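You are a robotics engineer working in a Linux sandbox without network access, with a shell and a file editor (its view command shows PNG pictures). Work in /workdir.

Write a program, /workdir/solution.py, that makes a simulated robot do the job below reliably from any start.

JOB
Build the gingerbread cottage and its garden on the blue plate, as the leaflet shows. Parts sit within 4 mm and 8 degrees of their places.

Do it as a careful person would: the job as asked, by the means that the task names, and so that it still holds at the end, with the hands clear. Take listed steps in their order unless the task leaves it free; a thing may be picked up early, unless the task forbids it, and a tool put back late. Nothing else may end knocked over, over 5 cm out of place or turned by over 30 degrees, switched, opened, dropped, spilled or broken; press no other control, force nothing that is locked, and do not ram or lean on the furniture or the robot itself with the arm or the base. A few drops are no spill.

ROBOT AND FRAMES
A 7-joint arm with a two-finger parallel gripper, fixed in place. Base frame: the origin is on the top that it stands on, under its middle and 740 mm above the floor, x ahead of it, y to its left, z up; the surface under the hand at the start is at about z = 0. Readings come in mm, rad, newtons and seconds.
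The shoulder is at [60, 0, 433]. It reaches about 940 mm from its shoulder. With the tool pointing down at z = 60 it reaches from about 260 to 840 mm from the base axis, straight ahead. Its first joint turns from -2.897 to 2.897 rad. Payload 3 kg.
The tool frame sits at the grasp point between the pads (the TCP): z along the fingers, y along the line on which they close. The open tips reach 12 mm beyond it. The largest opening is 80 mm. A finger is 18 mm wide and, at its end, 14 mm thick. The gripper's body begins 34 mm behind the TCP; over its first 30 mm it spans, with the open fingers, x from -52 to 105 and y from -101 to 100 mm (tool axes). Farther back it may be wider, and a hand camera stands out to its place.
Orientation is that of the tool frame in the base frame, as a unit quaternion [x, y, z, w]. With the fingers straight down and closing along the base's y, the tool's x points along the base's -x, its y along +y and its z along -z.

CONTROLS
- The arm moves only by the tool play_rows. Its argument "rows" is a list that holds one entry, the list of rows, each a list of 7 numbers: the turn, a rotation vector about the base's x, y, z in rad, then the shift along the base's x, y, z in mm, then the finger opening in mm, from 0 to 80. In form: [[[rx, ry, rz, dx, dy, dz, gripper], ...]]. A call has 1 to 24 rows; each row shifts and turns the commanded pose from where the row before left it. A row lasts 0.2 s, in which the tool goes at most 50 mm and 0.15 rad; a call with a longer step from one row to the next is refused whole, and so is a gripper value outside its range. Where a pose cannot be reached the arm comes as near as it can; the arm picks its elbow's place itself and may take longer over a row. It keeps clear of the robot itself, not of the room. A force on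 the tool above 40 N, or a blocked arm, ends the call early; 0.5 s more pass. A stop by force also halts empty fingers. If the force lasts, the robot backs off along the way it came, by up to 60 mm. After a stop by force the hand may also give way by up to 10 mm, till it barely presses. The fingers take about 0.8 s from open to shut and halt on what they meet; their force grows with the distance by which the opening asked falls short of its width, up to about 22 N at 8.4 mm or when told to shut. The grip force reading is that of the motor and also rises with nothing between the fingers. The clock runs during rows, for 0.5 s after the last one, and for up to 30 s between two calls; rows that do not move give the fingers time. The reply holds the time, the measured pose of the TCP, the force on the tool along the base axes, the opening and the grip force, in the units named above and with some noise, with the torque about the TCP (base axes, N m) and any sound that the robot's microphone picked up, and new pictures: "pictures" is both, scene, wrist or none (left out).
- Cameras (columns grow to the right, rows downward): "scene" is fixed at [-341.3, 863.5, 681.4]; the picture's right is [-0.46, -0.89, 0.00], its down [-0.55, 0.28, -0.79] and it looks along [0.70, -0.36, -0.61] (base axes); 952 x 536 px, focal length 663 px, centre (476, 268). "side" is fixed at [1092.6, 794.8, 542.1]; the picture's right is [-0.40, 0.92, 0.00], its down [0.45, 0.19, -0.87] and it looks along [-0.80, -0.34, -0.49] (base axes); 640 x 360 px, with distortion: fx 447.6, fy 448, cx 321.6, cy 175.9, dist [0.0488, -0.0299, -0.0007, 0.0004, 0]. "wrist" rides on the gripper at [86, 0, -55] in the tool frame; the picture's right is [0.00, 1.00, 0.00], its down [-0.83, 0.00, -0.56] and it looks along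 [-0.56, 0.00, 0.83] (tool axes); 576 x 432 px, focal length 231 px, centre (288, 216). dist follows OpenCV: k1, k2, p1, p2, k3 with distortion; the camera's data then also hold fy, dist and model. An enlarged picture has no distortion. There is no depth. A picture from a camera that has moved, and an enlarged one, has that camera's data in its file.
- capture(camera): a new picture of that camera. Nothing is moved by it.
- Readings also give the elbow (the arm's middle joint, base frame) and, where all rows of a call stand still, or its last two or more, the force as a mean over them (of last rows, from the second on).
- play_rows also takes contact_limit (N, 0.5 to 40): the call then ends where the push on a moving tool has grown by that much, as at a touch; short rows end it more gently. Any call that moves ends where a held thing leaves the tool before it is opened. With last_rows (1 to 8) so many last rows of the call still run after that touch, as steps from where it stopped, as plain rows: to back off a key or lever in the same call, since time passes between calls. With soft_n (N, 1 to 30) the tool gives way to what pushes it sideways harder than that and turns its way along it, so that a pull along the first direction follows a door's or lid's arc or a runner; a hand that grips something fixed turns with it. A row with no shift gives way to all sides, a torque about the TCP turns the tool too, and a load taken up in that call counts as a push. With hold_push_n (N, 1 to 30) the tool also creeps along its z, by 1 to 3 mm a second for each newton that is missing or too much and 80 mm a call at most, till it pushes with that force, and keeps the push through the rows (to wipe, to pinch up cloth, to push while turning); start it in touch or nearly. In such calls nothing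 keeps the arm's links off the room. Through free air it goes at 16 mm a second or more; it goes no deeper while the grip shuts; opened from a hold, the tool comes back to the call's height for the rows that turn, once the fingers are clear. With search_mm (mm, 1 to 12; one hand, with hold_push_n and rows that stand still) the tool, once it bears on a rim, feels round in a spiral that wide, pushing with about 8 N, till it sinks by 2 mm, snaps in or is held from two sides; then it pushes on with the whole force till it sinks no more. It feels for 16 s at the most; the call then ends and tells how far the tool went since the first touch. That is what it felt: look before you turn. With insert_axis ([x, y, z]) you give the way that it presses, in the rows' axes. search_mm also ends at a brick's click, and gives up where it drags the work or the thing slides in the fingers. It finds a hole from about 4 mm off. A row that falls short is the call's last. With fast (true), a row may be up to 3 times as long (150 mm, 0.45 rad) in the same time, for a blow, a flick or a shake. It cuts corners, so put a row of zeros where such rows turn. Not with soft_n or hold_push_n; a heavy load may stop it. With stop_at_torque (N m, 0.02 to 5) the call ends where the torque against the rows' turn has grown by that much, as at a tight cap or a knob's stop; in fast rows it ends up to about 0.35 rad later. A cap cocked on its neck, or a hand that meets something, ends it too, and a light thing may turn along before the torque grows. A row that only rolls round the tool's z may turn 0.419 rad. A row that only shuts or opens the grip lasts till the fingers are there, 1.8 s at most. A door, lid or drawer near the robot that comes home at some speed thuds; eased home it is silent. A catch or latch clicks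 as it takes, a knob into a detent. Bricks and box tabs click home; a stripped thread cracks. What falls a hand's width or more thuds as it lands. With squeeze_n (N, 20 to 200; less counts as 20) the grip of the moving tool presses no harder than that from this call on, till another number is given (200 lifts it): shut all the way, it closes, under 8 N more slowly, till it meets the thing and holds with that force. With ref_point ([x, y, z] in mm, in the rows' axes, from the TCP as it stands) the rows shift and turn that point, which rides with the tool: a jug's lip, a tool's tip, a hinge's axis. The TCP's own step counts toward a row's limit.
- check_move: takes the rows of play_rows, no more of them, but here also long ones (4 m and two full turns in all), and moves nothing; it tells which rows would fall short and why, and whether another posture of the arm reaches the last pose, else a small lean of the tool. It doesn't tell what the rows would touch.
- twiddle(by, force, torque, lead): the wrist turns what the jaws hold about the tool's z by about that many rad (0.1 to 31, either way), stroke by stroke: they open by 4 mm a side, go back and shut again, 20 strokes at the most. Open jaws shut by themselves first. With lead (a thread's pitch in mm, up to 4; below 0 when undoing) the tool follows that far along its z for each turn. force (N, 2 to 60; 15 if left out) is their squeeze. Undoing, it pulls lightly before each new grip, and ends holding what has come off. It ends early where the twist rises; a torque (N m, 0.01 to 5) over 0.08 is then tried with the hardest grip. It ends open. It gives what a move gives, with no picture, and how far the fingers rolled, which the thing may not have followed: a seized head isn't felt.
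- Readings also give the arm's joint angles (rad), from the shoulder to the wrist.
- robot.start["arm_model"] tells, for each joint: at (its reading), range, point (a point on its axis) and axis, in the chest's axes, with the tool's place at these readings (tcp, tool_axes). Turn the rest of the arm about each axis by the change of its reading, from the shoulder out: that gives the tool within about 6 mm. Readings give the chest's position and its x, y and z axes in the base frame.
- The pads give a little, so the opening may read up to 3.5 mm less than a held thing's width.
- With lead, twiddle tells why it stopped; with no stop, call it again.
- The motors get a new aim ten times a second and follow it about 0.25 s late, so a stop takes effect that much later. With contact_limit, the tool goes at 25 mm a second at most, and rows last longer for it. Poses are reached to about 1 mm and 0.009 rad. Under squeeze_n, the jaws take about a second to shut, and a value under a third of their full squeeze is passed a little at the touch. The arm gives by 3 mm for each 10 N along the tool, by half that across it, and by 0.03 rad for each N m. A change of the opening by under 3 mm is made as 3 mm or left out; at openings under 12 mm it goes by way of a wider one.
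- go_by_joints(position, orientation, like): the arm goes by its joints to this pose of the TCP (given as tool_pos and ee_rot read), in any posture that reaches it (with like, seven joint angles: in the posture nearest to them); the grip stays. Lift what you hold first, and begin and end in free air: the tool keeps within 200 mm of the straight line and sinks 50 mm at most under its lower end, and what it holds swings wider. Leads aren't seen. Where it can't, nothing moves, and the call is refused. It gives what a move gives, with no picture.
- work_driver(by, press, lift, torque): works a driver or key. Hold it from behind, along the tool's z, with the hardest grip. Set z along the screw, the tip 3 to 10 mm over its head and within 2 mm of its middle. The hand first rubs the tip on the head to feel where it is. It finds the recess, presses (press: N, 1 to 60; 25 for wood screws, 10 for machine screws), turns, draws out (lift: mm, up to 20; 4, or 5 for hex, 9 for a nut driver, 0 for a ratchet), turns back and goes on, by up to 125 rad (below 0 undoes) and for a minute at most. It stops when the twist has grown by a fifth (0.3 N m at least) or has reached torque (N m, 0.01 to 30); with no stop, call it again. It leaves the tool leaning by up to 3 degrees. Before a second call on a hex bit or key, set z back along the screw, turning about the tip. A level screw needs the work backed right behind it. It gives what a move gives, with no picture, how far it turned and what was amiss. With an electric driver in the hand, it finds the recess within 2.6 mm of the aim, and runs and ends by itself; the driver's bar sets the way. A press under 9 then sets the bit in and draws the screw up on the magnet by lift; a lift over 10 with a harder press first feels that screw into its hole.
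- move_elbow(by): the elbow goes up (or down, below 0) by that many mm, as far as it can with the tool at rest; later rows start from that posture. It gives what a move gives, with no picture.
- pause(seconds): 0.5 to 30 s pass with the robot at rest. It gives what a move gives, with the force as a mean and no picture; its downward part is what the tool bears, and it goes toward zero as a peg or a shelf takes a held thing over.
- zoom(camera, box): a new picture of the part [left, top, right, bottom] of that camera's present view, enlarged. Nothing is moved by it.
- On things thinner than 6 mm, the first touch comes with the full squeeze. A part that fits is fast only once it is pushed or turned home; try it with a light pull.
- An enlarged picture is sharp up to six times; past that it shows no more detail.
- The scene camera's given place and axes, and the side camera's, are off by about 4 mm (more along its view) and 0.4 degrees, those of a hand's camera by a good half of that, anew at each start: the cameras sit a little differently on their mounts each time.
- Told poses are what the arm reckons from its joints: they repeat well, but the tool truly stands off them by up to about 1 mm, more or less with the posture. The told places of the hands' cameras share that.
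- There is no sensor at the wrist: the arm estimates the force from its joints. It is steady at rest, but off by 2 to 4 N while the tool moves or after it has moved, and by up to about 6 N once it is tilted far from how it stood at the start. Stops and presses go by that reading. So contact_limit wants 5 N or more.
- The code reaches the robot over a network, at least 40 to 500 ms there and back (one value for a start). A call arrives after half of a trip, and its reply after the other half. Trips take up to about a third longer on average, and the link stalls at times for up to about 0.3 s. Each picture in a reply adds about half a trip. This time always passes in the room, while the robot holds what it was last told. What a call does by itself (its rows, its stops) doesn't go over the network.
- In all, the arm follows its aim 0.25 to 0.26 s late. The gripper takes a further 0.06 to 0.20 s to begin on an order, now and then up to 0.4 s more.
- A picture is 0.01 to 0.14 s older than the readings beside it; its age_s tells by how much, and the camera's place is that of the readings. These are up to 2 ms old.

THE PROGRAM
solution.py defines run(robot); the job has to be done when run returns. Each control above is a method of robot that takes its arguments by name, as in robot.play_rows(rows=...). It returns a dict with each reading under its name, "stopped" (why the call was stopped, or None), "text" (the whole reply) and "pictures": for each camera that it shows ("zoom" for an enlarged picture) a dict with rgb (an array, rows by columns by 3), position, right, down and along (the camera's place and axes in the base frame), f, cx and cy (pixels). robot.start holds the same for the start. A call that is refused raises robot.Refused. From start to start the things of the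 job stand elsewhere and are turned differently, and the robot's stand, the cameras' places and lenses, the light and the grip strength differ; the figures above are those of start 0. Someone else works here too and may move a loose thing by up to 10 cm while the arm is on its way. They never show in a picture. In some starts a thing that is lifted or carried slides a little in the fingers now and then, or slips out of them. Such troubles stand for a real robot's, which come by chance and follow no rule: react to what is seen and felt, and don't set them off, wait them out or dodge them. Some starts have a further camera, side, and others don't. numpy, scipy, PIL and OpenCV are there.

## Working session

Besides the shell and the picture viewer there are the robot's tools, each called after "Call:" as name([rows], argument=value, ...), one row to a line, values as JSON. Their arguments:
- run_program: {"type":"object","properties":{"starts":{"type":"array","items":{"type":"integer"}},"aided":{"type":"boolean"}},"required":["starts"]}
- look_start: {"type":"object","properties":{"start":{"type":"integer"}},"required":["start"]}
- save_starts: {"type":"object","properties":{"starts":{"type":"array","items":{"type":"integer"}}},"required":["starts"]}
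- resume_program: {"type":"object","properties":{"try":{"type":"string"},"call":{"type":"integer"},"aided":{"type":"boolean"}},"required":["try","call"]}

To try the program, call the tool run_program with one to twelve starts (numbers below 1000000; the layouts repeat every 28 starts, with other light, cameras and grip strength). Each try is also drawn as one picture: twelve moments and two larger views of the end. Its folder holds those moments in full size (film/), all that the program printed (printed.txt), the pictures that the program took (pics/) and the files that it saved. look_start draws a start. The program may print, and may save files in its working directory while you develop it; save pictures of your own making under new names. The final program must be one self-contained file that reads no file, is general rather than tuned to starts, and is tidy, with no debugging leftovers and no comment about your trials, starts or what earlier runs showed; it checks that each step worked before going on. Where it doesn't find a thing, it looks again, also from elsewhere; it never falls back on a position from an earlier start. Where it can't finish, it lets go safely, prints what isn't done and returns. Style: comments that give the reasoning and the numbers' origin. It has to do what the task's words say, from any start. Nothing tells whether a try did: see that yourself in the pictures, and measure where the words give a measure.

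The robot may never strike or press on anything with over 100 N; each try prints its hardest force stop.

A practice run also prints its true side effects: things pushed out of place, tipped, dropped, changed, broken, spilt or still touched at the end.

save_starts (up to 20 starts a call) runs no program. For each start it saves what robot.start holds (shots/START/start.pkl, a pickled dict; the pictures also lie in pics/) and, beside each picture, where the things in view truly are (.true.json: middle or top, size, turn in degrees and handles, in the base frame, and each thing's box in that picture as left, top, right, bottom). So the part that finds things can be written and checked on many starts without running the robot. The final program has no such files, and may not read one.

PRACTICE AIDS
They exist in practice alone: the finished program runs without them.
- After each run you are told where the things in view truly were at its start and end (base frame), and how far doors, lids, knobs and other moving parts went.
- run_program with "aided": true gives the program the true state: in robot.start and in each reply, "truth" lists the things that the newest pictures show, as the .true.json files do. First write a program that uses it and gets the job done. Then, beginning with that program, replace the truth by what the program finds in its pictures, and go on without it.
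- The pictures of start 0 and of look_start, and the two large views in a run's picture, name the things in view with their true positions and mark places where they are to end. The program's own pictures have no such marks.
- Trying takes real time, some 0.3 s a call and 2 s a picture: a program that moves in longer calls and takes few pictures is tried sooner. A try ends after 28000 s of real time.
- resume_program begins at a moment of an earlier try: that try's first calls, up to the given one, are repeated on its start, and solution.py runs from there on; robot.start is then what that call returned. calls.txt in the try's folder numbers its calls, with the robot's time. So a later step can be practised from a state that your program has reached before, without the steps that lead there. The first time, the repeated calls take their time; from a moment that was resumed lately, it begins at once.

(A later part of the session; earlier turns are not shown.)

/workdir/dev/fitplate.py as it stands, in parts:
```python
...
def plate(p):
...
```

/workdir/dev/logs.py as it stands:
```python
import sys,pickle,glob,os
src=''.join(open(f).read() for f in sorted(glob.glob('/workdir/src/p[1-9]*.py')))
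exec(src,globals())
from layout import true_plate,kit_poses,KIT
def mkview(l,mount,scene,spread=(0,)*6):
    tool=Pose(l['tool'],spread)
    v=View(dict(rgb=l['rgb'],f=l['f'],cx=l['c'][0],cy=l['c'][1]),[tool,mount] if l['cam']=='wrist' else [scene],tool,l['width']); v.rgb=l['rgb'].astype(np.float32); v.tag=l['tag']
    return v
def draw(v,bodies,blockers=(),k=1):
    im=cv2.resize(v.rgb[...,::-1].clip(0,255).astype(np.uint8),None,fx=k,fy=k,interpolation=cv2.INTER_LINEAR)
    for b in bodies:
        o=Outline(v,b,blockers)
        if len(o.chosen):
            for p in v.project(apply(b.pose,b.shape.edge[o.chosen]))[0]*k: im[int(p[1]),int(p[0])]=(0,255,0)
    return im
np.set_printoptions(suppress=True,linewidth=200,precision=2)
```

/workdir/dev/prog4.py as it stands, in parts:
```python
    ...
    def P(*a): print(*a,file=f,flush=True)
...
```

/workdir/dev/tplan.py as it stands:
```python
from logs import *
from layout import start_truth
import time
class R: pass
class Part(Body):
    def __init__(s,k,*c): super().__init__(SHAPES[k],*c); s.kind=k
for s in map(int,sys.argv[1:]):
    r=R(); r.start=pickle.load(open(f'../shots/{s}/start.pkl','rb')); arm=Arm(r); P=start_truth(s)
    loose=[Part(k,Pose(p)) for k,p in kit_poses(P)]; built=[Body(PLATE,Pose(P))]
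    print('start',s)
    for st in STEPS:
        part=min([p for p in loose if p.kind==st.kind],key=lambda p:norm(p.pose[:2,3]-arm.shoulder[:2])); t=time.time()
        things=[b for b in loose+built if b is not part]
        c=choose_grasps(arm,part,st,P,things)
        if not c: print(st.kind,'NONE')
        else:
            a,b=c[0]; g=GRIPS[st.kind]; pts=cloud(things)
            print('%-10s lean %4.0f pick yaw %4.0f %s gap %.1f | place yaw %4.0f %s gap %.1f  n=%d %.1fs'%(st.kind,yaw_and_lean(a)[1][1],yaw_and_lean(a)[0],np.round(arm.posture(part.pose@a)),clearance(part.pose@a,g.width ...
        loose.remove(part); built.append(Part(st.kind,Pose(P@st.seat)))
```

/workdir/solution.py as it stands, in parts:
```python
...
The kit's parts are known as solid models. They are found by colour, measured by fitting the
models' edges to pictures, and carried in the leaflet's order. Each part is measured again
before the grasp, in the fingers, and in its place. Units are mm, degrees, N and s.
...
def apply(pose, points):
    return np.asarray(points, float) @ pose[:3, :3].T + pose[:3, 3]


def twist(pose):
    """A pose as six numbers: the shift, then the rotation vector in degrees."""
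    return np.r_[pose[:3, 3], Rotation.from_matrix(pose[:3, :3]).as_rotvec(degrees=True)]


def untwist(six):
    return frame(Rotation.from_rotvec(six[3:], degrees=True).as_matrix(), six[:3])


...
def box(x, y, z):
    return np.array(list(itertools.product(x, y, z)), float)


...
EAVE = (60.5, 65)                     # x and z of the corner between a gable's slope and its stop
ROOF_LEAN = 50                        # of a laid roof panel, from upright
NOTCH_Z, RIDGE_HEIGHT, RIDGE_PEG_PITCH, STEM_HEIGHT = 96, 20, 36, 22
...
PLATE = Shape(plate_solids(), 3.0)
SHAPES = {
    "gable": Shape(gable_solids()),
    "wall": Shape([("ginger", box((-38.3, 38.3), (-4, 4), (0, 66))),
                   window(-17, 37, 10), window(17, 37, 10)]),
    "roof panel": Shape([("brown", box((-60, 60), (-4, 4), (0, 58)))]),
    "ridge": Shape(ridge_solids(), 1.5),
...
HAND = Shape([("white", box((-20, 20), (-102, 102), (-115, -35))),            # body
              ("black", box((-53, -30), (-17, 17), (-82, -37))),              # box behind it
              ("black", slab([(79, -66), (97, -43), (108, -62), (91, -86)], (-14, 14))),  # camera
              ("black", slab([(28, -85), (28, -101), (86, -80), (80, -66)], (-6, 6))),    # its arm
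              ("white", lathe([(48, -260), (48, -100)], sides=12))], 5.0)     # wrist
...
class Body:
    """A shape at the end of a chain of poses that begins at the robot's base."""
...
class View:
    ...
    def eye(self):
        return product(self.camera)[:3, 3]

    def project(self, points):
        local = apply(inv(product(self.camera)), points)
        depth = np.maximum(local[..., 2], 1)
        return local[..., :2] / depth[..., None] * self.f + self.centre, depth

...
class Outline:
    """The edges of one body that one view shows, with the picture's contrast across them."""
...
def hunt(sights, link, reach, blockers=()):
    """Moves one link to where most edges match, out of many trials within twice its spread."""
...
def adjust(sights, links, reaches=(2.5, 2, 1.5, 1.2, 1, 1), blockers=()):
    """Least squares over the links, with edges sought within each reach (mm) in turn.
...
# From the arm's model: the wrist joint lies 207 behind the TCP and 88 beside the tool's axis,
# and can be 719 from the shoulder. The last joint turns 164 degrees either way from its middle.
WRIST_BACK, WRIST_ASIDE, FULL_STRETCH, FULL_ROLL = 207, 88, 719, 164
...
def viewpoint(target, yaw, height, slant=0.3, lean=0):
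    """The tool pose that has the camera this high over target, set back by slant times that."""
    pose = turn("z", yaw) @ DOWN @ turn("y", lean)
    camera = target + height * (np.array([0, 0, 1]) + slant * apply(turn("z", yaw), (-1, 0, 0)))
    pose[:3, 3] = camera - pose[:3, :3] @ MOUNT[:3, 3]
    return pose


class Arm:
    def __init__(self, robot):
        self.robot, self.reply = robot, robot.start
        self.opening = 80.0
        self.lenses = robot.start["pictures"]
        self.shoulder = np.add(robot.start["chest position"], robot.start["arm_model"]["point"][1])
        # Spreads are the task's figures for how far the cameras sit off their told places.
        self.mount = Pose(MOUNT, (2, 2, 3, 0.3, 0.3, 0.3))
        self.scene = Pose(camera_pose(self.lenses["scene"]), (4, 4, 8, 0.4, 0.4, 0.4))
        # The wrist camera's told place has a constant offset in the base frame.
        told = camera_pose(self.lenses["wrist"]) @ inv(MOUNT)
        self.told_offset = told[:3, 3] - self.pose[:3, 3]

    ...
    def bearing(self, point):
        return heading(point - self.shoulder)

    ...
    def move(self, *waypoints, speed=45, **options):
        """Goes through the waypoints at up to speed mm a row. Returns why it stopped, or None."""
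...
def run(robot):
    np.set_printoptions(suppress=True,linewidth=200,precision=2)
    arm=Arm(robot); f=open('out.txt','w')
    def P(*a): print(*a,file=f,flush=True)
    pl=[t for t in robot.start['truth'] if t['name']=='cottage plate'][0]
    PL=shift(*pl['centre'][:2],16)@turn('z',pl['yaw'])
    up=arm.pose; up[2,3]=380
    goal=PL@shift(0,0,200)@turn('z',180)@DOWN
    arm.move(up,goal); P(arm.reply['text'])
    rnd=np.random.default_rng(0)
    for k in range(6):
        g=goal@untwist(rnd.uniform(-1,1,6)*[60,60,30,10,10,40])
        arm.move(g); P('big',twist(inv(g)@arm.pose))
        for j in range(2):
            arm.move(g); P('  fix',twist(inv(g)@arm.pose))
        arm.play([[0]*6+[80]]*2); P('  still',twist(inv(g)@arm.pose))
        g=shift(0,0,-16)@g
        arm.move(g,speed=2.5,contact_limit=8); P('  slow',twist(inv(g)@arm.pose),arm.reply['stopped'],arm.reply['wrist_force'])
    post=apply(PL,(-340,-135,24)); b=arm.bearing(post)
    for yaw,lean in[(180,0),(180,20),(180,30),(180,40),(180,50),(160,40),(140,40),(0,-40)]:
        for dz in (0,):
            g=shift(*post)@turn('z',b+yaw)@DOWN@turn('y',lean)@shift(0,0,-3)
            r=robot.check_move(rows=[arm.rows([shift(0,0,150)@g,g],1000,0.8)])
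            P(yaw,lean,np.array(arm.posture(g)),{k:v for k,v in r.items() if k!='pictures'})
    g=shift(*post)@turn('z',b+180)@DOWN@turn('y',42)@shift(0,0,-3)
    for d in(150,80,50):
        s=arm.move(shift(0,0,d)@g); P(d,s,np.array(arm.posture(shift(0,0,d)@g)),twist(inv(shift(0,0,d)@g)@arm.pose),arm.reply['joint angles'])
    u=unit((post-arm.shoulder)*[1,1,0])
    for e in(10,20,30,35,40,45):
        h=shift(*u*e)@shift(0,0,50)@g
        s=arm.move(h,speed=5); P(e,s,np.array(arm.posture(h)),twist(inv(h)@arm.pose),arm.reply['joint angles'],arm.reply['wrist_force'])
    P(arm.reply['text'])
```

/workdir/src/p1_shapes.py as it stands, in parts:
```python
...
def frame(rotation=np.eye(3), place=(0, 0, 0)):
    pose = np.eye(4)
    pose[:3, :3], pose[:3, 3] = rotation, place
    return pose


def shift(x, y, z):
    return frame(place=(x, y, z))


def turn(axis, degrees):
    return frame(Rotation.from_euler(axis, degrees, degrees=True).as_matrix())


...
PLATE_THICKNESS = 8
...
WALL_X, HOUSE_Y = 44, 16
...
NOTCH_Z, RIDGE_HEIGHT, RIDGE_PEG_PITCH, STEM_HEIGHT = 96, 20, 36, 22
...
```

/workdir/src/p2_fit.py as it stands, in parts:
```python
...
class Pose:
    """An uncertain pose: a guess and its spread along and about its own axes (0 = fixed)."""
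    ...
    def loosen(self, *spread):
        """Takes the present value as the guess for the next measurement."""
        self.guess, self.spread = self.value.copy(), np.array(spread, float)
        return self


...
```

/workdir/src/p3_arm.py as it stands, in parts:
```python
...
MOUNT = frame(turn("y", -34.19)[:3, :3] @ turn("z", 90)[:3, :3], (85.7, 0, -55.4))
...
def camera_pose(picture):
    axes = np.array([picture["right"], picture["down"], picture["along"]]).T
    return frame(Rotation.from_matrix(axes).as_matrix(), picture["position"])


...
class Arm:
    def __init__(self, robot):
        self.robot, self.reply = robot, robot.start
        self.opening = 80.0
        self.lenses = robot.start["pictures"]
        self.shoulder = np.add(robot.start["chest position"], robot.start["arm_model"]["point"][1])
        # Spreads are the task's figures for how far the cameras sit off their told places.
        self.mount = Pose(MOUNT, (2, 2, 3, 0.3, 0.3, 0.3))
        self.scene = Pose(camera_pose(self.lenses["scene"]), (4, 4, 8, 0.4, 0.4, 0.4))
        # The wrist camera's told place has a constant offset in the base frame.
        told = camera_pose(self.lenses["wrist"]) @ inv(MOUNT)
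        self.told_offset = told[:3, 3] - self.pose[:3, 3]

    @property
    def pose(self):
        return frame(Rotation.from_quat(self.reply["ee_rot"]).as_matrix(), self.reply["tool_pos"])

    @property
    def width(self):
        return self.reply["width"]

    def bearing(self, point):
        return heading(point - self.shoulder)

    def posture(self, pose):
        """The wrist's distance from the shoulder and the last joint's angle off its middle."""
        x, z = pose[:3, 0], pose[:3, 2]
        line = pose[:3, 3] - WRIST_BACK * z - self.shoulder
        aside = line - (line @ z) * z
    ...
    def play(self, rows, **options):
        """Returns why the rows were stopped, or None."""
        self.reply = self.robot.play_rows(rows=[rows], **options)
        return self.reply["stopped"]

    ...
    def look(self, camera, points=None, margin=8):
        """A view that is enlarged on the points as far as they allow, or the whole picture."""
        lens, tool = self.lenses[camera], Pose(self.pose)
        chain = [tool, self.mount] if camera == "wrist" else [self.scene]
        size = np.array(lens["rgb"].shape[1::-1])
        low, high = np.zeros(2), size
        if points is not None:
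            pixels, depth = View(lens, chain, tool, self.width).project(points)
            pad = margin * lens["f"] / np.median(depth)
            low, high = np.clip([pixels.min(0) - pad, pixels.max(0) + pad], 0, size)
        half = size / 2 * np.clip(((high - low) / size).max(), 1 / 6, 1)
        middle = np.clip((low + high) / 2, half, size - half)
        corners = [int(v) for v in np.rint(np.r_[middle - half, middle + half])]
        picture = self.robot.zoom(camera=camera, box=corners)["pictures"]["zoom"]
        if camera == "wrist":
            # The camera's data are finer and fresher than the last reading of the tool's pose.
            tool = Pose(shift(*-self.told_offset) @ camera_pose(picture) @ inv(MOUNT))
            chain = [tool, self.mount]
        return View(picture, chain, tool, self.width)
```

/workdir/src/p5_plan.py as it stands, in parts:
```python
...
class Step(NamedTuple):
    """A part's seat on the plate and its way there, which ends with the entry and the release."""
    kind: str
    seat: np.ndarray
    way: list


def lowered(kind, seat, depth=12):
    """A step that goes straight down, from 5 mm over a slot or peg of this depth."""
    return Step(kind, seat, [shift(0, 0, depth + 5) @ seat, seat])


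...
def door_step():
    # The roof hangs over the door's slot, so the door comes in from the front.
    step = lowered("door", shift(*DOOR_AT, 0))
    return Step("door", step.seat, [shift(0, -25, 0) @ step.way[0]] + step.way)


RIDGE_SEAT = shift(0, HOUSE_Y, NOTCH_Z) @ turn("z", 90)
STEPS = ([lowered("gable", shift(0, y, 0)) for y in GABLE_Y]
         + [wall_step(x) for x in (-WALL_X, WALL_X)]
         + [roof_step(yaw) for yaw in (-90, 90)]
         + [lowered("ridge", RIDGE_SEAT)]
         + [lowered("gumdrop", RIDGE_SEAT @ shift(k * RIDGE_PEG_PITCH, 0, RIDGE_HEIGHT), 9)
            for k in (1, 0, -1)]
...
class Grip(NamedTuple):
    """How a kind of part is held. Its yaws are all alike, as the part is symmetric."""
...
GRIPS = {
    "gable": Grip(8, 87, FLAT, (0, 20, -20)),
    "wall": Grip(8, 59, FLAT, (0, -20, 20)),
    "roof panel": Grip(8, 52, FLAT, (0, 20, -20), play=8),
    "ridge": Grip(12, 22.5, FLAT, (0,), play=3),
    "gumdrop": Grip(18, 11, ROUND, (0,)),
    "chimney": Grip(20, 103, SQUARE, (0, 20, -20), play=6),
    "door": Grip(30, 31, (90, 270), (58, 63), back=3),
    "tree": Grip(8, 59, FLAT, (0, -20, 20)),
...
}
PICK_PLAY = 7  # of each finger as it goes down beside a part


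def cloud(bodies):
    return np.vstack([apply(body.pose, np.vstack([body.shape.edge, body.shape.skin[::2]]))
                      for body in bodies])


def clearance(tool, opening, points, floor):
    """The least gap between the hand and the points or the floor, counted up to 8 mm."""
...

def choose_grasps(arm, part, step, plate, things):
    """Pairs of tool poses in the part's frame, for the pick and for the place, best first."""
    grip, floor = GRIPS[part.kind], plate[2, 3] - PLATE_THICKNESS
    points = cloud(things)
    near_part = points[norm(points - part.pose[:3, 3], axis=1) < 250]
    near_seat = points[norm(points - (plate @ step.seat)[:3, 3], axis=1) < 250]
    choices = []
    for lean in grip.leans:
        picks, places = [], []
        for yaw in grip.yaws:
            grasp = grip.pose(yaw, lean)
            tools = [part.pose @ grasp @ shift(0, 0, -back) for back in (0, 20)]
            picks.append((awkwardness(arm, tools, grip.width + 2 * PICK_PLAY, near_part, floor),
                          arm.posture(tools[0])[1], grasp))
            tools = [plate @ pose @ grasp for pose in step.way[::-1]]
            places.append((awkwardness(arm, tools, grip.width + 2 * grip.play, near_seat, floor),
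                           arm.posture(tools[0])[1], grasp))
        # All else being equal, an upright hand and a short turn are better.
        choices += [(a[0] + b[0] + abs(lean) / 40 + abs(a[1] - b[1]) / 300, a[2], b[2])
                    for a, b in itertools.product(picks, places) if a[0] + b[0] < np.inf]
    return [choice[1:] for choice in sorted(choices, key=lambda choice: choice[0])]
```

```bash
cd /workdir; python3 - <<'E'
s=open('src/p3_arm.py').read()
s=s.replace('''        self.robot, self.reply = robot, robot.start
        self.opening = 80.0
''','''        self.robot = robot
        self.note(robot.start)
        self.opening = 80.0
''')
s=s.replace('''    @property
    def pose(self):
        return frame(Rotation.from_quat(self.reply["ee_rot"]).as_matrix(), self.reply["tool_pos"])

    @property
    def width(self):
        return self.reply["width"]
''','''    def note(self, reply):
        self.pose = frame(Rotation.from_quat(reply["ee_rot"]).as_matrix(), reply["tool_pos"])
        self.width, self.stopped = reply["width"], reply["stopped"]
''')
s=s.replace('''        self.reply = self.robot.play_rows(rows=[rows], **options)
        return self.reply["stopped"]''','''        self.note(self.robot.play_rows(rows=[rows], **options))
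        return self.stopped''')
s=s.replace('return self.reply["stopped"]','return self.stopped')
s=s.replace('''            tool = Pose(shift(*-self.told_offset) @ camera_pose(picture) @ inv(MOUNT))
            chain = [tool, self.mount]
''','''            self.pose = shift(*-self.told_offset) @ camera_pose(picture) @ inv(MOUNT)
            tool.value = tool.guess = self.pose
''')
open('src/p3_arm.py','w').write(s)
s=open('src/p5_plan.py').read()
s=s.replace('''    """A part's seat on the plate and its way there, which ends with the entry and the release."""
    kind: str
    seat: np.ndarray
    way: list


def lowered(kind, seat, depth=12):
    """A step that goes straight down, from 5 mm over a slot or peg of this depth."""
    return Step(kind, seat, [shift(0, 0, depth + 5) @ seat, seat])
''','''    """A part's seat on its base and its way there, which ends with the entry and the release."""
    kind: str
    seat: np.ndarray
    way: list
    base: str = "plate"


def lowered(kind, seat, depth=12, base="plate"):
    """A step that goes straight down, from 5 mm over a slot or peg of this depth."""
    return Step(kind, seat, [shift(0, 0, depth + 5) @ seat, seat], base)
''')
s=s.replace('''RIDGE_SEAT = shift(0, HOUSE_Y, NOTCH_Z) @ turn("z", 90)
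''','')
s=s.replace('''[lowered("ridge", RIDGE_SEAT)]''','''[lowered("ridge", shift(0, HOUSE_Y, NOTCH_Z) @ turn("z", 90))]''')
s=s.replace('''RIDGE_SEAT @ shift(k * RIDGE_PEG_PITCH, 0, RIDGE_HEIGHT), 9)''','''shift(k * RIDGE_PEG_PITCH, 0, RIDGE_HEIGHT), 9, "ridge")''')
s=s.replace('[shift(0, -25, 0) @ step.way[0]]','[shift(0, -13, 0) @ step.way[0]]')
s=s.replace('Grip(30, 31, (90, 270), (58, 63), back=3)','Grip(30, 37, (90, 270), (46, 50, 55), back=3.5)')
s=s.replace('''def choose_grasps(arm, part, step, plate, things):''','''def choose_grasps(arm, part, way, things, floor):''')
s=s.replace('''    grip, floor = GRIPS[part.kind], plate[2, 3] - PLATE_THICKNESS
    points = cloud(things)
''','''    grip, points = GRIPS[part.kind], cloud(things)
''')
s=s.replace("(plate @ step.seat)[:3, 3]","way[-1][:3, 3]").replace("[plate @ pose @ grasp for pose in step.way[::-1]]","[pose @ grasp for pose in way[::-1]]").replace("for back in (0, 20)]","for back in (0, 25, HOVER)]")
s=s.replace("PICK_PLAY = 7  # of each finger as it goes down beside a part","PICK_PLAY = 7  # of each finger as it goes down beside a part\nHOVER = 60     # this far back from a grasp, the wrist camera has the part in its middle")
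open('src/p5_plan.py','w').write(s)
s=open('dev/tplan.py').read()
s=s.replace("c=choose_grasps(arm,part,st,P,things)","B=P if st.base=='plate' else P@STEPS[6].seat; way=[B@w for w in st.way]; c=choose_grasps(arm,part,way,things,8)").replace("P@st.way[-1]@b","way[-1]@b").replace("clearance(P@w@b,g.width+2*g.play,pts,8) for w in st.way","clearance(w@b,g.width+2*g.play,pts,8) for w in way").replace("Pose(P@st.seat)","Pose(B@st.seat)")
open('dev/tplan.py','w').write(s)
E
cd dev; python3 tplan.py $(seq 0 27) > plan.txt; grep -c NONE plan.txt; grep door plan.txt | cut -c1-110 | head -28; grep post plan.txt | awk 'NR%4==0' | cut -c1-60 | sort -k7 | tail -8
```

```text
0
door       lean   46 pick yaw  -90 [626. -43.] gap 8.0 | place yaw  -90 [657. -22.] gap 2.5  n=3 0.1s
door       lean   46 pick yaw  -90 [619. -46.] gap 8.0 | place yaw  -90 [640. -25.] gap 2.5  n=3 0.1s
door       lean   46 pick yaw  -90 [637. -46.] gap 8.0 | place yaw  -90 [656. -26.] gap 2.5  n=3 0.1s
door       lean   46 pick yaw  -90 [625. -40.] gap 8.0 | place yaw  -90 [665. -20.] gap 2.5  n=3 0.1s
door       lean   46 pick yaw  -90 [636. -44.] gap 8.0 | place yaw  -90 [662. -24.] gap 2.5  n=3 0.1s
door       lean   46 pick yaw  -90 [638. -47.] gap 8.0 | place yaw  -90 [653. -26.] gap 2.5  n=3 0.1s
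door       lean   46 pick yaw  -90 [535. -32.] gap 8.0 | place yaw  -90 [609. -11.] gap 2.5  n=3 0.1s
door       lean   46 pick yaw  -90 [631. -47.] gap 8.0 | place yaw  -90 [648. -26.] gap 2.5  n=3 0.1s
door       lean   46 pick yaw  -90 [624. -48.] gap 8.0 | place yaw  -90 [637. -27.] gap 2.5  n=3 0.1s
door       lean   46 pick yaw  -90 [627. -45.] gap 8.0 | place yaw  -90 [651. -24.] gap 2.5  n=3 0.1s
door       lean   46 pick yaw  -90 [626. -44.] gap 8.0 | place yaw  -90 [653. -23.] gap 2.5  n=3 0.1s
door       lean   46 pick yaw  -90 [622. -42.] gap 8.0 | place yaw  -90 [656. -22.] gap 2.5  n=3 0.1s
door       lean   46 pick yaw  -90 [627. -46.] gap 8.0 | place yaw  -90 [645. -25.] gap 2.5  n=3 0.1s
door       lean   46 pick yaw  -90 [622. -44.] gap 8.0 | place yaw  -90 [649. -23.] gap 2.5  n=3 0.1s
door       lean   46 pick yaw  -90 [628. -43.] gap 8.0 | place yaw  -90 [660. -22.] gap 2.5  n=3 0.1s
door       lean   46 pick yaw  -90 [627. -48.] gap 8.0 | place yaw  -90 [639. -27.] gap 2.5  n=3 0.1s
door       lean   46 pick yaw  -90 [628. -44.] gap 8.0 | place yaw  -90 [655. -23.] gap 2.5  n=3 0.1s
door       lean   46 pick yaw  -90 [628. -43.] gap 8.0 | place yaw  -90 [659. -22.] gap 2.5  n=3 0.1s
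door       lean   46 pick yaw  -90 [638. -45.] gap 8.0 | place yaw  -90 [662. -24.] gap 2.5  n=3 0.1s
door       lean   46 pick yaw  -90 [628. -45.] gap 8.0 | place yaw  -90 [650. -25.] gap 2.5  n=3 0.1s
door       lean   46 pick yaw  -90 [617. -41.] gap 8.0 | place yaw  -90 [655. -21.] gap 2.5  n=3 0.1s
door       lean   46 pick yaw  -90 [636. -43.] gap 8.0 | place yaw  -90 [666. -23.] gap 2.5  n=3 0.1s
door       lean   46 pick yaw  -90 [579. -38.] gap 8.0 | place yaw  -90 [628. -17.] gap 2.5  n=3 0.1s
door       lean   46 pick yaw  -90 [632. -42.] gap 8.0 | place yaw  -90 [666. -22.] gap 2.5  n=3 0.1s
door       lean   46 pick yaw  -90 [627. -46.] gap 8.0 | place yaw  -90 [647. -25.] gap 2.5  n=3 0.1s
door       lean   46 pick yaw  -90 [598. -38.] gap 8.0 | place yaw  -90 [646. -18.] gap 2.5  n=3 0.1s
door       lean   46 pick yaw  -90 [634. -49.] gap 8.0 | place yaw  -90 [644. -28.] gap 2.5  n=3 0.1s
door       lean   46 pick yaw  -90 [630. -42.] gap 8.0 | place yaw  -90 [664. -22.] gap 2.5  n=3 0.1s
post       lean   45 pick yaw   20 [703.  82.] gap 8.0 | pla
post       lean   45 pick yaw   30 [704.  99.] gap 8.0 | pla
post       lean   45 pick yaw   20 [706.  85.] gap 8.0 | pla
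post       lean   45 pick yaw   30 [707. 101.] gap 8.0 | pla
post       lean   45 pick yaw   30 [709. 101.] gap 8.0 | pla
post       lean   45 pick yaw   20 [710. 101.] gap 8.0 | pla
post       lean   45 pick yaw   20 [711.  89.] gap 8.0 | pla
post       lean   45 pick yaw   30 [715. 103.] gap 8.0 | pla
```

```bash
cd /workdir; cat > src/p6_build.py <<'E'


# ---------------------------------------------------------------------------------------------
# Building.

TALLEST = 134  # the gumdrops on the ridge, over the plate


class Trouble(Exception):
    """An attempt at a step has failed."""


class Part(Body):
    def __init__(self, kind, *chain):
        super().__init__(SHAPES[kind], *chain)
        self.kind = kind


def measure(sights, links, blockers, reach):
    """Adjusts the links; where that fits badly, hunts for the first one within reach too."""
    match = adjust(sights, links, blockers=blockers)
    if match < 0.6:
        first = [link.value for link in links]
        for link in links:
            link.value = link.guess
        hunt([(view, body) for view, body in sights if links[0] in body.chain],
             links[0], reach, blockers)
        second = adjust(sights, links, blockers=blockers)
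        if second > match:
            return second
        for link, value in zip(links, first):
            link.value = value
    return match


class Builder:
    def __init__(self, robot):
        self.arm = Arm(robot)
        self.plate = None
        self.loose, self.built = [], []
        self.load = None  # the held part: (kind, its slide in the fingers, its pose as grasped)

    @property
    def things(self):
        return [self.plate] + self.loose + self.built

    @property
    def floor(self):
        return self.plate.pose[2, 3] - PLATE_THICKNESS

    def base(self, step):
        return next((part for part in self.built if part.kind == step.base), self.plate)

    def held(self, tool):
        kind, slide, grasped = self.load
        return Part(kind, tool, slide, Pose(grasped))

    # -- Looking --------------------------------------------------------------------------------

    def calibrate(self):
        """Fits the plate and both cameras to views from several sides and of the fingers."""
        arm, plate = self.arm, self.plate
        middle, corners = plate.pose[:3, 3], apply(plate.pose, PLATE.corners)
        views = []
        for yaw, height, slant, lean in [(-60, 230, 0.5, 0), (-60, 200, -0.1, 25), (30, 200, 0.1, 0),
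                                         (120, 230, 0.9, -20), (170, 230, 0.2, 0)]:
            arm.move(viewpoint(middle, arm.bearing(middle) + yaw, height, slant, lean))
            views.append(arm.look("wrist", corners, 0))
        sights = [(view, plate) for view in views]
        links = [plate.chain[0].loosen(5, 5, 3, 0.1, 0.1, 2), arm.mount]
        links += [view.tool.loosen(0.3, 0.3, 0.3, 0.02, 0.02, 0.02) for view in views]
        adjust(sights, links, (5, 5, 4, 3, 2, 2))
        # The plate alone cannot tell how far along the tool the camera sits; the fingers can.
        fingers = []
        for opening, sides in ((80, [(40, 55), (-55, -40)]), (30, [(-30, 30)])):
            arm.grip(opening)
            for side in sides:
                view = arm.look("wrist", apply(arm.pose, box((-9, 9), side, (-8, 12))), 6)
                fingers += [(view, finger) for finger in view.fingers]
        spread, arm.mount.spread = arm.mount.spread, np.array([1, 2, 3, 0, 0, 0])
        hunt(fingers, arm.mount, 5)
        adjust(fingers, [arm.mount], (1.5, 1, 1))
        arm.mount.spread = spread
        return adjust(sights + fingers, links, (3, 2, 1.5, 1, 1, 0.7))

    def measure_loose(self, part):
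        """Measures a standing part from where the hand is. Returns how well it matched."""
        view = self.arm.look("wrist", apply(part.pose, part.shape.corners), 14)
        spin = 0 if GRIPS[part.kind].yaws is ROUND else 3
        link = part.chain[0].loosen(4, 4, 0.4, 0.2, 0.2, spin)
        return measure([(view, part)], [link], self.things, 10)

    def measure_site(self, step, part=None):
        """Measures the plate and the held or the given part together, with both cameras."""
        arm, base = self.arm, self.base(step)
        body = part or self.held(Pose(arm.pose))
        seat = base.pose @ step.seat
        points = np.vstack([apply(body.pose, body.shape.corners),
                            apply(seat, box((-30, 30), (-30, 30), [0]))])
        wrist, scene = arm.look("wrist", points, 25), arm.look("scene", points, 25)
        body = part or self.held(wrist.tool)
        link = (part.chain[-1].loosen(1.5, 1.5, 1.5, 2, 2, 2) if part
                else self.load[1].loosen(2, 0.2, 2, 0.5, 3, 0.5))
        if GRIPS[step.kind].yaws is ROUND and part:
            link.spread[5] = 0
        links = [link, self.plate.chain[0].loosen(1, 1, 0.5, 0.05, 0.05, 0.3),
                 arm.scene.loosen(1, 1, 1, 0.02, 0.02, 0.02)]
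        if base is not self.plate:
            links.append(base.chain[-1].loosen(0.5, 0.5, 0.3, 0.3, 0.2, 0.3))
        blockers = self.things + [body]
        fixed = [(view, thing) for view in (wrist, scene) for thing in {self.plate, base}]
        plate_match = measure(fixed, links[1:], blockers, 6)
        own = [(wrist, body), (scene, body)]
        match = measure(own, links[:1], blockers, 8)
        adjust(own + fixed, links, (1.2, 1, 1), blockers)
        return plate_match, match

    # -- Moving ---------------------------------------------------------------------------------

    def raised(self, pose):
        """This pose, or one over it at which the hand and its load pass over everything."""
        points = apply(pose, np.vstack([HAND.corners, box((-9, 9), (-55, 55), [12])]))
        if self.load:
            part = self.held(Pose(pose))
            points = np.vstack([points, apply(part.pose, part.shape.corners)])
        return shift(0, 0, max(0, self.plate.pose[2, 3] + TALLEST + 15 - points[:, 2].min())) @ pose

    def go(self, *waypoints, **options):
        if self.arm.move(*waypoints, **options):
            raise Trouble(self.arm.stopped)

    def pick(self, part, grasp, regrasp):
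        arm, grip = self.arm, GRIPS[part.kind]
        arm.opening = min(80, grip.width + 2 * PICK_PLAY)
        hover = part.pose @ grasp @ shift(0, 0, -HOVER)
        self.go(self.raised(arm.pose), self.raised(hover), hover)
        if self.measure_loose(part) < 0.4:
            raise Trouble("it is not where it was")
        self.go(part.pose @ grasp @ shift(0, 0, -30), speed=15)
        self.go(part.pose @ grasp, speed=5, contact_limit=10)
        before = arm.pose
        arm.grip(0)
        if not grip.width - 3.5 < arm.width < grip.width + 3:
            raise Trouble("the fingers did not close on it")
        # The pads centre and square the part; what is left is a slide in their plane.
        slide = twist(inv(before) @ part.pose @ grasp) * (1, 0, 1, 0, 1, 0)
        if grip.yaws is ROUND:
            slide[0] = 0
        self.loose.remove(part)
        self.load = part.kind, Pose(untwist(slide)), inv(regrasp)
        self.go(shift(0, 0, 20) @ arm.pose, speed=10)

    def tool_for(self, pose):
        """The tool's pose that puts the held part at this pose."""
        return pose @ inv(self.held(Pose(np.eye(4))).pose)

    def place(self, step):
        arm, grip, base = self.arm, GRIPS[step.kind], self.base(step)
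        self.go(self.raised(arm.pose), self.raised(self.tool_for(base.pose @ step.way[0])))
        self.measure_site(step)
        self.go(*[self.tool_for(base.pose @ pose) for pose in step.way[:-1]], speed=20)
        self.measure_site(step)
        entry, release = (self.tool_for(base.pose @ pose) for pose in step.way[-2:])
        if norm((entry - arm.pose)[:2, 3]) > 1.5:
            self.go(entry)
        arm.move(shift(0, 0, -0.7) @ release, speed=3, contact_limit=8)
        if arm.pose[2, 3] - release[2, 3] > 2.5:
            raise Trouble("it did not go in")
        arm.grip(grip.width + 2 * grip.play)
        self.load = None
        part = Part(step.kind, *base.chain, Pose(step.seat))
        self.built.append(part)
        self.go(arm.pose @ shift(0, 0, -45), speed=12)
        self.measure_site(step, part)

    def do(self, step):
        arm = self.arm
        part = min((part for part in self.loose if part.kind == step.kind),
                   key=lambda part: norm((part.pose[:3, 3] - arm.shoulder)[:2]))
        way = [self.base(step).pose @ pose for pose in step.way]
        others = [thing for thing in self.things if thing is not part]
        self.pick(part, *choose_grasps(arm, part, way, others, self.floor)[0])
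        self.place(step)
E
cat > dev/harness.py <<'E'


# ======================= development harness (not part of the final program) =================
import pickle,base64,time,traceback,os
np.set_printoptions(suppress=True,linewidth=220,precision=2)
LOGF=open('log.txt','w'); T0=time.time(); CALLS=[0]; ROB=[None]
def L(*a): print('%3d %4.0f'%(CALLS[0],ROB[0].clock if ROB[0] else 0),*a,file=LOGF,flush=True)
class Rob:
    def __init__(s,r): s.r=r; s.start=r.start; s.Refused=r.Refused; s.clock=r.start['clock']; s.last=r.start; s.truth=r.start.get('truth')
    def __getattr__(s,n):
        def f(**k):
            CALLS[0]+=1; o=getattr(s.r,n)(**k)
            if 'clock' in o: s.clock=o['clock']; s.last=o
            if 'truth' in o: s.truth=o['truth']
            if o.get('stopped'): L('STOP',n,o['stopped'],o.get('wrist_force'))
            extra=[x for x in o['text'].split('\n') if x.split(':')[0] not in('clock','tool_pos','ee_rot','wrist_force','ft_torque','width','grasp_force','joint angles','elbow','chest position','chest axes',"joints allow a turn about the tool's z of")]
            if extra and n=='play_rows': L('TEXT',extra)
            return o
        return f
def overlay(v,bodies,blockers):
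    im=v.rgb[...,::-1].clip(0,255).astype(np.uint8).copy()
    for b in bodies:
        o=Outline(v,b,blockers)
        if len(o.chosen):
            for p in v.project(apply(b.pose,b.shape.edge[o.chosen]))[0]: cv2.circle(im,(int(p[0]),int(p[1])),1,(0,255,0),-1)
    return cv2.resize(im,(int(im.shape[1]*432/im.shape[0]),432),interpolation=cv2.INTER_AREA)
VIEWS=[]
_look=Arm.look
def look(s,*a,**k):
    v=_look(s,*a,**k); VIEWS.append(v); del VIEWS[:-4]; return v
Arm.look=look
def save(tag,views,bodies,blockers): cv2.imwrite('v%03d_%s.jpg'%(CALLS[0],tag.replace(' ','')),np.hstack([overlay(v,bodies,blockers) for v in views]),[1,85])
_ml=Builder.measure_loose
def ml(s,part):
    r=_ml(s,part); l=part.chain[0]; L(' loose',part.kind,'%.2f'%r,twist(inv(l.guess)@l.value),'±',l.doubt); save('loose_'+part.kind,VIEWS[-1:],[part],s.things); return r
Builder.measure_loose=ml
_ms=Builder.measure_site
def ms(s,step,part=None):
    r=_ms(s,step,part); pl=s.plate.chain[0]; b=part or s.held(VIEWS[-2].tool); l=b.chain[-1] if part else s.load[1]
    L(' built' if part else ' held ',np.array(r),'plate',twist(inv(pl.guess)@pl.value)[[0,1,2,5]],'part',twist(inv(step.seat)@l.value) if part else twist(l.value),'±',l.doubt)
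    save(('built_' if part else 'held_')+step.kind,VIEWS[-2:],[b,s.plate],s.things+[b]); return r
Builder.measure_site=ms
_grip=Arm.grip
def grip_(s,o):
    f=ROB[0].last['wrist_force']; p=s.pose; _grip(s,o); L(' grip',o,'->',s.width,ROB[0].last['grasp_force'],'force',f,ROB[0].last['wrist_force'],'moved',twist(inv(p)@s.pose)[:3])
Arm.grip=grip_
_move=Arm.move
def move_(s,*w,**k):
    r=_move(s,*w,**k); e=twist(inv(w[-1])@s.pose)
    if 'contact_limit' in k or norm(e[:3])>2: L(' move',k,'err',(s.pose-w[-1])[:3,3],e[3:],'w',s.width)
    return r
Arm.move=move_
KIT=[('gable',-235,45,13),('gable',-235,95,13),('wall',-235,-5,13),('wall',-235,-55,13),('roof panel',235,45,13),('roof panel',235,95,13),('ridge',0,-160,8),
 ('gumdrop',170,-135,8),('gumdrop',225,-135,8),('gumdrop',280,-135,8),('chimney',360,85,8),('door',235,-55,13),('tree',201,-5,13),('tree',269,-5,13),
 ('post',-340,-135,8),('post',-290,-135,8),('post',-240,-135,8),('post',-190,-135,8),('stem',360,-25,8),('cap',-360,-25,8)]
def dump(b,n):
    st=dict(n=n,calls=CALLS[0],mount=b.arm.mount.value,scene=b.arm.scene.value,off=b.arm.told_offset,opening=b.arm.opening,lenses={k:dict(v,rgb=v['rgb'].shape) for k,v in b.arm.lenses.items()},shoulder=b.arm.shoulder,
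        plate=b.plate.pose,loose=[(p.kind,p.pose) for p in b.loose],built=[(p.kind,p.chain[-1].value) for p in b.built])
    pickle.dump(st,open('state%02d.pkl'%n,'wb'))
def run(robot):
    r=ROB[0]=Rob(robot)
    if STATE:
        st=pickle.loads(base64.b64decode(STATE)); CALLS[0]=st['calls']; first=st['n']
        r.start=dict(r.start,pictures={k:dict(v,rgb=np.zeros(v['rgb'],np.uint8)) for k,v in st['lenses'].items()},arm_model=dict(point=[0,st['shoulder']]))
        r.start['chest position']=np.zeros(3)
        if 'tool_pos' not in r.start: r.start.update(robot.pause(seconds=0.5),pictures=r.start['pictures']); r.start['chest position']=np.zeros(3); CALLS[0]+=1
        r.last=r.start
        b=Builder(r); b.arm.mount=Pose(st['mount']); b.arm.scene=Pose(st['scene']); b.arm.told_offset=st['off']; b.arm.opening=st['opening']
        b.plate=Body(PLATE,Pose(st['plate'])); b.loose=[Part(k,Pose(p)) for k,p in st['loose']]
        for s,(k,p) in zip(STEPS,st['built']): b.built.append(Part(k,*b.base(s).chain,Pose(p)))
    else:
        first=0; b=Builder(r); arm=b.arm
        pl=[t for t in robot.start['truth'] if t['name']=='cottage plate'][0]
        P=shift(*pl['centre'][:2],16)@turn('z',pl['yaw']); b.plate=Body(PLATE,Pose(P))
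        v=arm.look('scene',apply(P,PLATE.corners),20)
        up=arm.pose.copy(); up[2,3]=380
        arm.move(up,viewpoint(P[:3,3],arm.bearing(P[:3,3])-60,400,0.3))
        q=b.calibrate(); L('cal',q,twist(inv(P)@b.plate.pose),twist(inv(MOUNT)@arm.mount.value))
        hunt([(v,b.plate)],arm.scene,20); L('scene',adjust([(v,b.plate)],[arm.scene],(5,4,3,2,2,1.5,1,1)))
        b.loose=[Part(k,Pose(b.plate.pose@shift(x,y,z-16))) for k,x,y,z in KIT]
    try:
        for n in range(first,LAST):
            dump(b,n); L('STEP',n,STEPS[n].kind,'real %.0f'%(time.time()-T0)); b.do(STEPS[n])
    except Trouble as e:
        L('TROUBLE',e); print('trouble',n,e)
        for c in('wrist','scene'): b.arm.look(c,apply(b.arm.pose,box((-50,50),(-50,50),(-20,80))))
        save('trouble',VIEWS[-2:],[],[])
E
cat > mk.py <<'E'
import sys,glob,base64,pickle
# mk.py [last] [state file]
last=int(sys.argv[1]) if len(sys.argv)>1 else 20
st=open(sys.argv[2],'rb').read() if len(sys.argv)>2 else b''
s=''.join(open(f).read() for f in sorted(glob.glob('/workdir/src/p[1-9]*.py')))+open('/workdir/dev/harness.py').read()
open('/workdir/solution.py','w').write(s+'LAST=%d\nSTATE=%r\n'%(last,base64.b64encode(st).decode()))
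if st: print('call',pickle.loads(st)['calls'])
E
python3 mk.py 20; python3 -c "import ast;ast.parse(open('solution.py').read())"
```

```text
(no output)
```

Call:
run_program(starts=[0], aided=true)

```text
start 0: the program crashed; ended at 19 s after 17 calls; force stops 0; side effects: none; picture: runs/010_start0/film.png
truly, at the start (base frame, mm): cottage plate middle [317.0, 453.0, 28.0], turned -180.0 degrees; gingerbread gable middle [552.0, 409.0, 67.0], turned -180.0 degrees; gingerbread gable middle [552.0, 359.0, 67.0], turned -180.0 degrees; gingerbread wall middle [552.0, 509.0, 46.0], turned -180.0 degrees; gingerbread wall middle [552.0, 459.0, 46.0], turned -180.0 degrees; gingerbread roof panel middle [82.0, 408.0, 42.0], turned -180.0 degrees; gingerbread roof panel middle [82.0, 358.0, 42.0], turned -180.0 degrees; wafer ridge middle [317.0, 613.0, 23.0], turned -90.0 degrees; orange gumdrop middle [147.0, 588.0, 17.0], turned -180.0 degrees; orange gumdrop middle [92.0, 588.0, 17.0], turned -180.0 degrees; orange gumdrop middle [37.0, 588.0, 17.0], turned -180.0 degrees; biscuit door middle [82.0, 508.0, 39.0], turned -180.0 degrees; biscuit tree middle [116.0, 458.0, 53.0], turned -180.0 degrees; biscuit tree middle [48.0, 458.0, 53.0], turned -180.0 degrees; fudge chimney middle [-43.0, 368.0, 71.0], turned -180.0 degrees; peppermint post middle [657.0, 589.0, 28.0], turned -180.0 degrees
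truly, at the end (base frame, mm): cottage plate middle [317.0, 453.0, 28.0], turned -180.0 degrees; gingerbread gable middle [552.0, 409.0, 67.0], turned -180.0 degrees; gingerbread gable middle [552.0, 359.0, 67.0], turned -180.0 degrees; gingerbread wall middle [552.0, 509.0, 46.0], turned -180.0 degrees; gingerbread wall middle [552.0, 459.0, 46.0], turned -180.0 degrees; gingerbread roof panel middle [82.0, 408.0, 42.0], turned -180.0 degrees; gingerbread roof panel middle [82.0, 358.0, 42.0], turned -180.0 degrees; wafer ridge middle [317.0, 613.0, 23.0], turned -90.0 degrees; orange gumdrop middle [147.0, 588.0, 17.0], turned -180.0 degrees; orange gumdrop middle [92.0, 588.0, 17.0], turned -180.0 degrees; orange gumdrop middle [37.0, 588.0, 17.0], turned -180.0 degrees; biscuit door middle [82.0, 508.0, 39.0], turned -180.0 degrees; biscuit tree middle [116.0, 458.0, 53.0], turned -180.0 degrees; biscuit tree middle [48.0, 458.0, 53.0], turned -180.0 degrees; fudge chimney middle [-43.0, 368.0, 71.0], turned -180.0 degrees; peppermint post middle [657.0, 589.0, 28.0], turned -180.0 degrees
Traceback (most recent call last):
  File "solution.py", line 1012, in run
    q=b.calibrate(); L('cal',q,twist(inv(P)@b.plate.pose),twist(inv(MOUNT)@arm.mount.value))
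  File "solution.py", line 833, in calibrate
    adjust(fingers, [arm.mount], (1.5, 1, 1))
    ~~~~~~^^^^^^^^^^^^^^^^^^^^^^^^^^^^^^^^^^^
  File "solution.py", line 442, in adjust
    lines, stiffness = [], np.diag(spread[free] ** -2)
                                   ~~~~~~~~~~~~~^^~~~
ValueError: Integers to negative integer powers are not allowed.
```

```bash
cd /workdir; sed -i 's/np.array(\[1, 2, 3, 0, 0, 0\])/np.array([1.0, 2, 3, 0, 0, 0])/' src/p6_build.py; python3 mk.py 20; python3 -m pyflakes solution.py 2>&1 | head -3
```

```text
python3.13: No module named pyflakes
```

Call:
run_program(starts=[0], aided=true)

```text
start 0: the program crashed; ended at 172 s after 123 calls; force stops 0; side effects: none; picture: runs/011_start0/film.png
truly, at the start (base frame, mm): cottage plate middle [317.0, 453.0, 28.0], turned -180.0 degrees; gingerbread gable middle [552.0, 409.0, 67.0], turned -180.0 degrees; gingerbread gable middle [552.0, 359.0, 67.0], turned -180.0 degrees; gingerbread wall middle [552.0, 509.0, 46.0], turned -180.0 degrees; gingerbread wall middle [552.0, 459.0, 46.0], turned -180.0 degrees; gingerbread roof panel middle [82.0, 408.0, 42.0], turned -180.0 degrees; gingerbread roof panel middle [82.0, 358.0, 42.0], turned -180.0 degrees; wafer ridge middle [317.0, 613.0, 23.0], turned -90.0 degrees; orange gumdrop middle [147.0, 588.0, 17.0], turned -180.0 degrees; orange gumdrop middle [92.0, 588.0, 17.0], turned -180.0 degrees; orange gumdrop middle [37.0, 588.0, 17.0], turned -180.0 degrees; biscuit door middle [82.0, 508.0, 39.0], turned -180.0 degrees; biscuit tree middle [116.0, 458.0, 53.0], turned -180.0 degrees; biscuit tree middle [48.0, 458.0, 53.0], turned -180.0 degrees; fudge chimney middle [-43.0, 368.0, 71.0], turned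 -180.0 degrees; peppermint post middle [657.0, 589.0, 28.0], turned -180.0 degrees
truly, at the end (base frame, mm): cottage plate middle [317.0, 453.0, 28.0], turned -180.0 degrees; gingerbread gable middle [317.0, 482.0, 70.0], turned -180.0 degrees; gingerbread gable middle [317.0, 394.0, 70.0], turned -180.0 degrees; gingerbread wall middle [273.0, 436.0, 49.0], turned -91.0 degrees; gingerbread wall middle [361.0, 437.0, 49.0], turned -91.0 degrees; gingerbread roof panel middle [276.0, 437.0, 103.0], turned 90.0 degrees; gingerbread roof panel middle [358.0, 439.0, 103.0], turned 90.0 degrees; wafer ridge middle [317.0, 613.0, 23.0], turned -90.0 degrees; orange gumdrop middle [147.0, 588.0, 17.0], turned -180.0 degrees; orange gumdrop middle [92.0, 588.0, 17.0], turned -180.0 degrees; orange gumdrop middle [37.0, 588.0, 17.0], turned -180.0 degrees; biscuit door middle [82.0, 508.0, 39.0], turned -180.0 degrees; biscuit tree middle [116.0, 458.0, 53.0], turned -180.0 degrees; biscuit tree middle [48.0, 458.0, 53.0], turned -180.0 degrees; fudge chimney middle [-43.0, 368.0, 71.0], turned -180.0 degrees; peppermint post middle [657.0, 589.0, 28.0], turned -180.0 degrees
Traceback (most recent call last):
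  File "solution.py", line 1017, in run
    dump(b,n); L('STEP',n,STEPS[n].kind,'real %.0f'%(time.time()-T0)); b.do(STEPS[n])
                                                                       ~~~~^^^^^^^^^^
  File "solution.py", line 933, in do
    self.pick(part, *choose_grasps(arm, part, way, others, self.floor)[0])
                     ~~~~~~~~~~~~~~~~~~~~~~~~~~~~~~~~~~~~~~~~~~~~~~~~~^^^
IndexError: list index out of range
```

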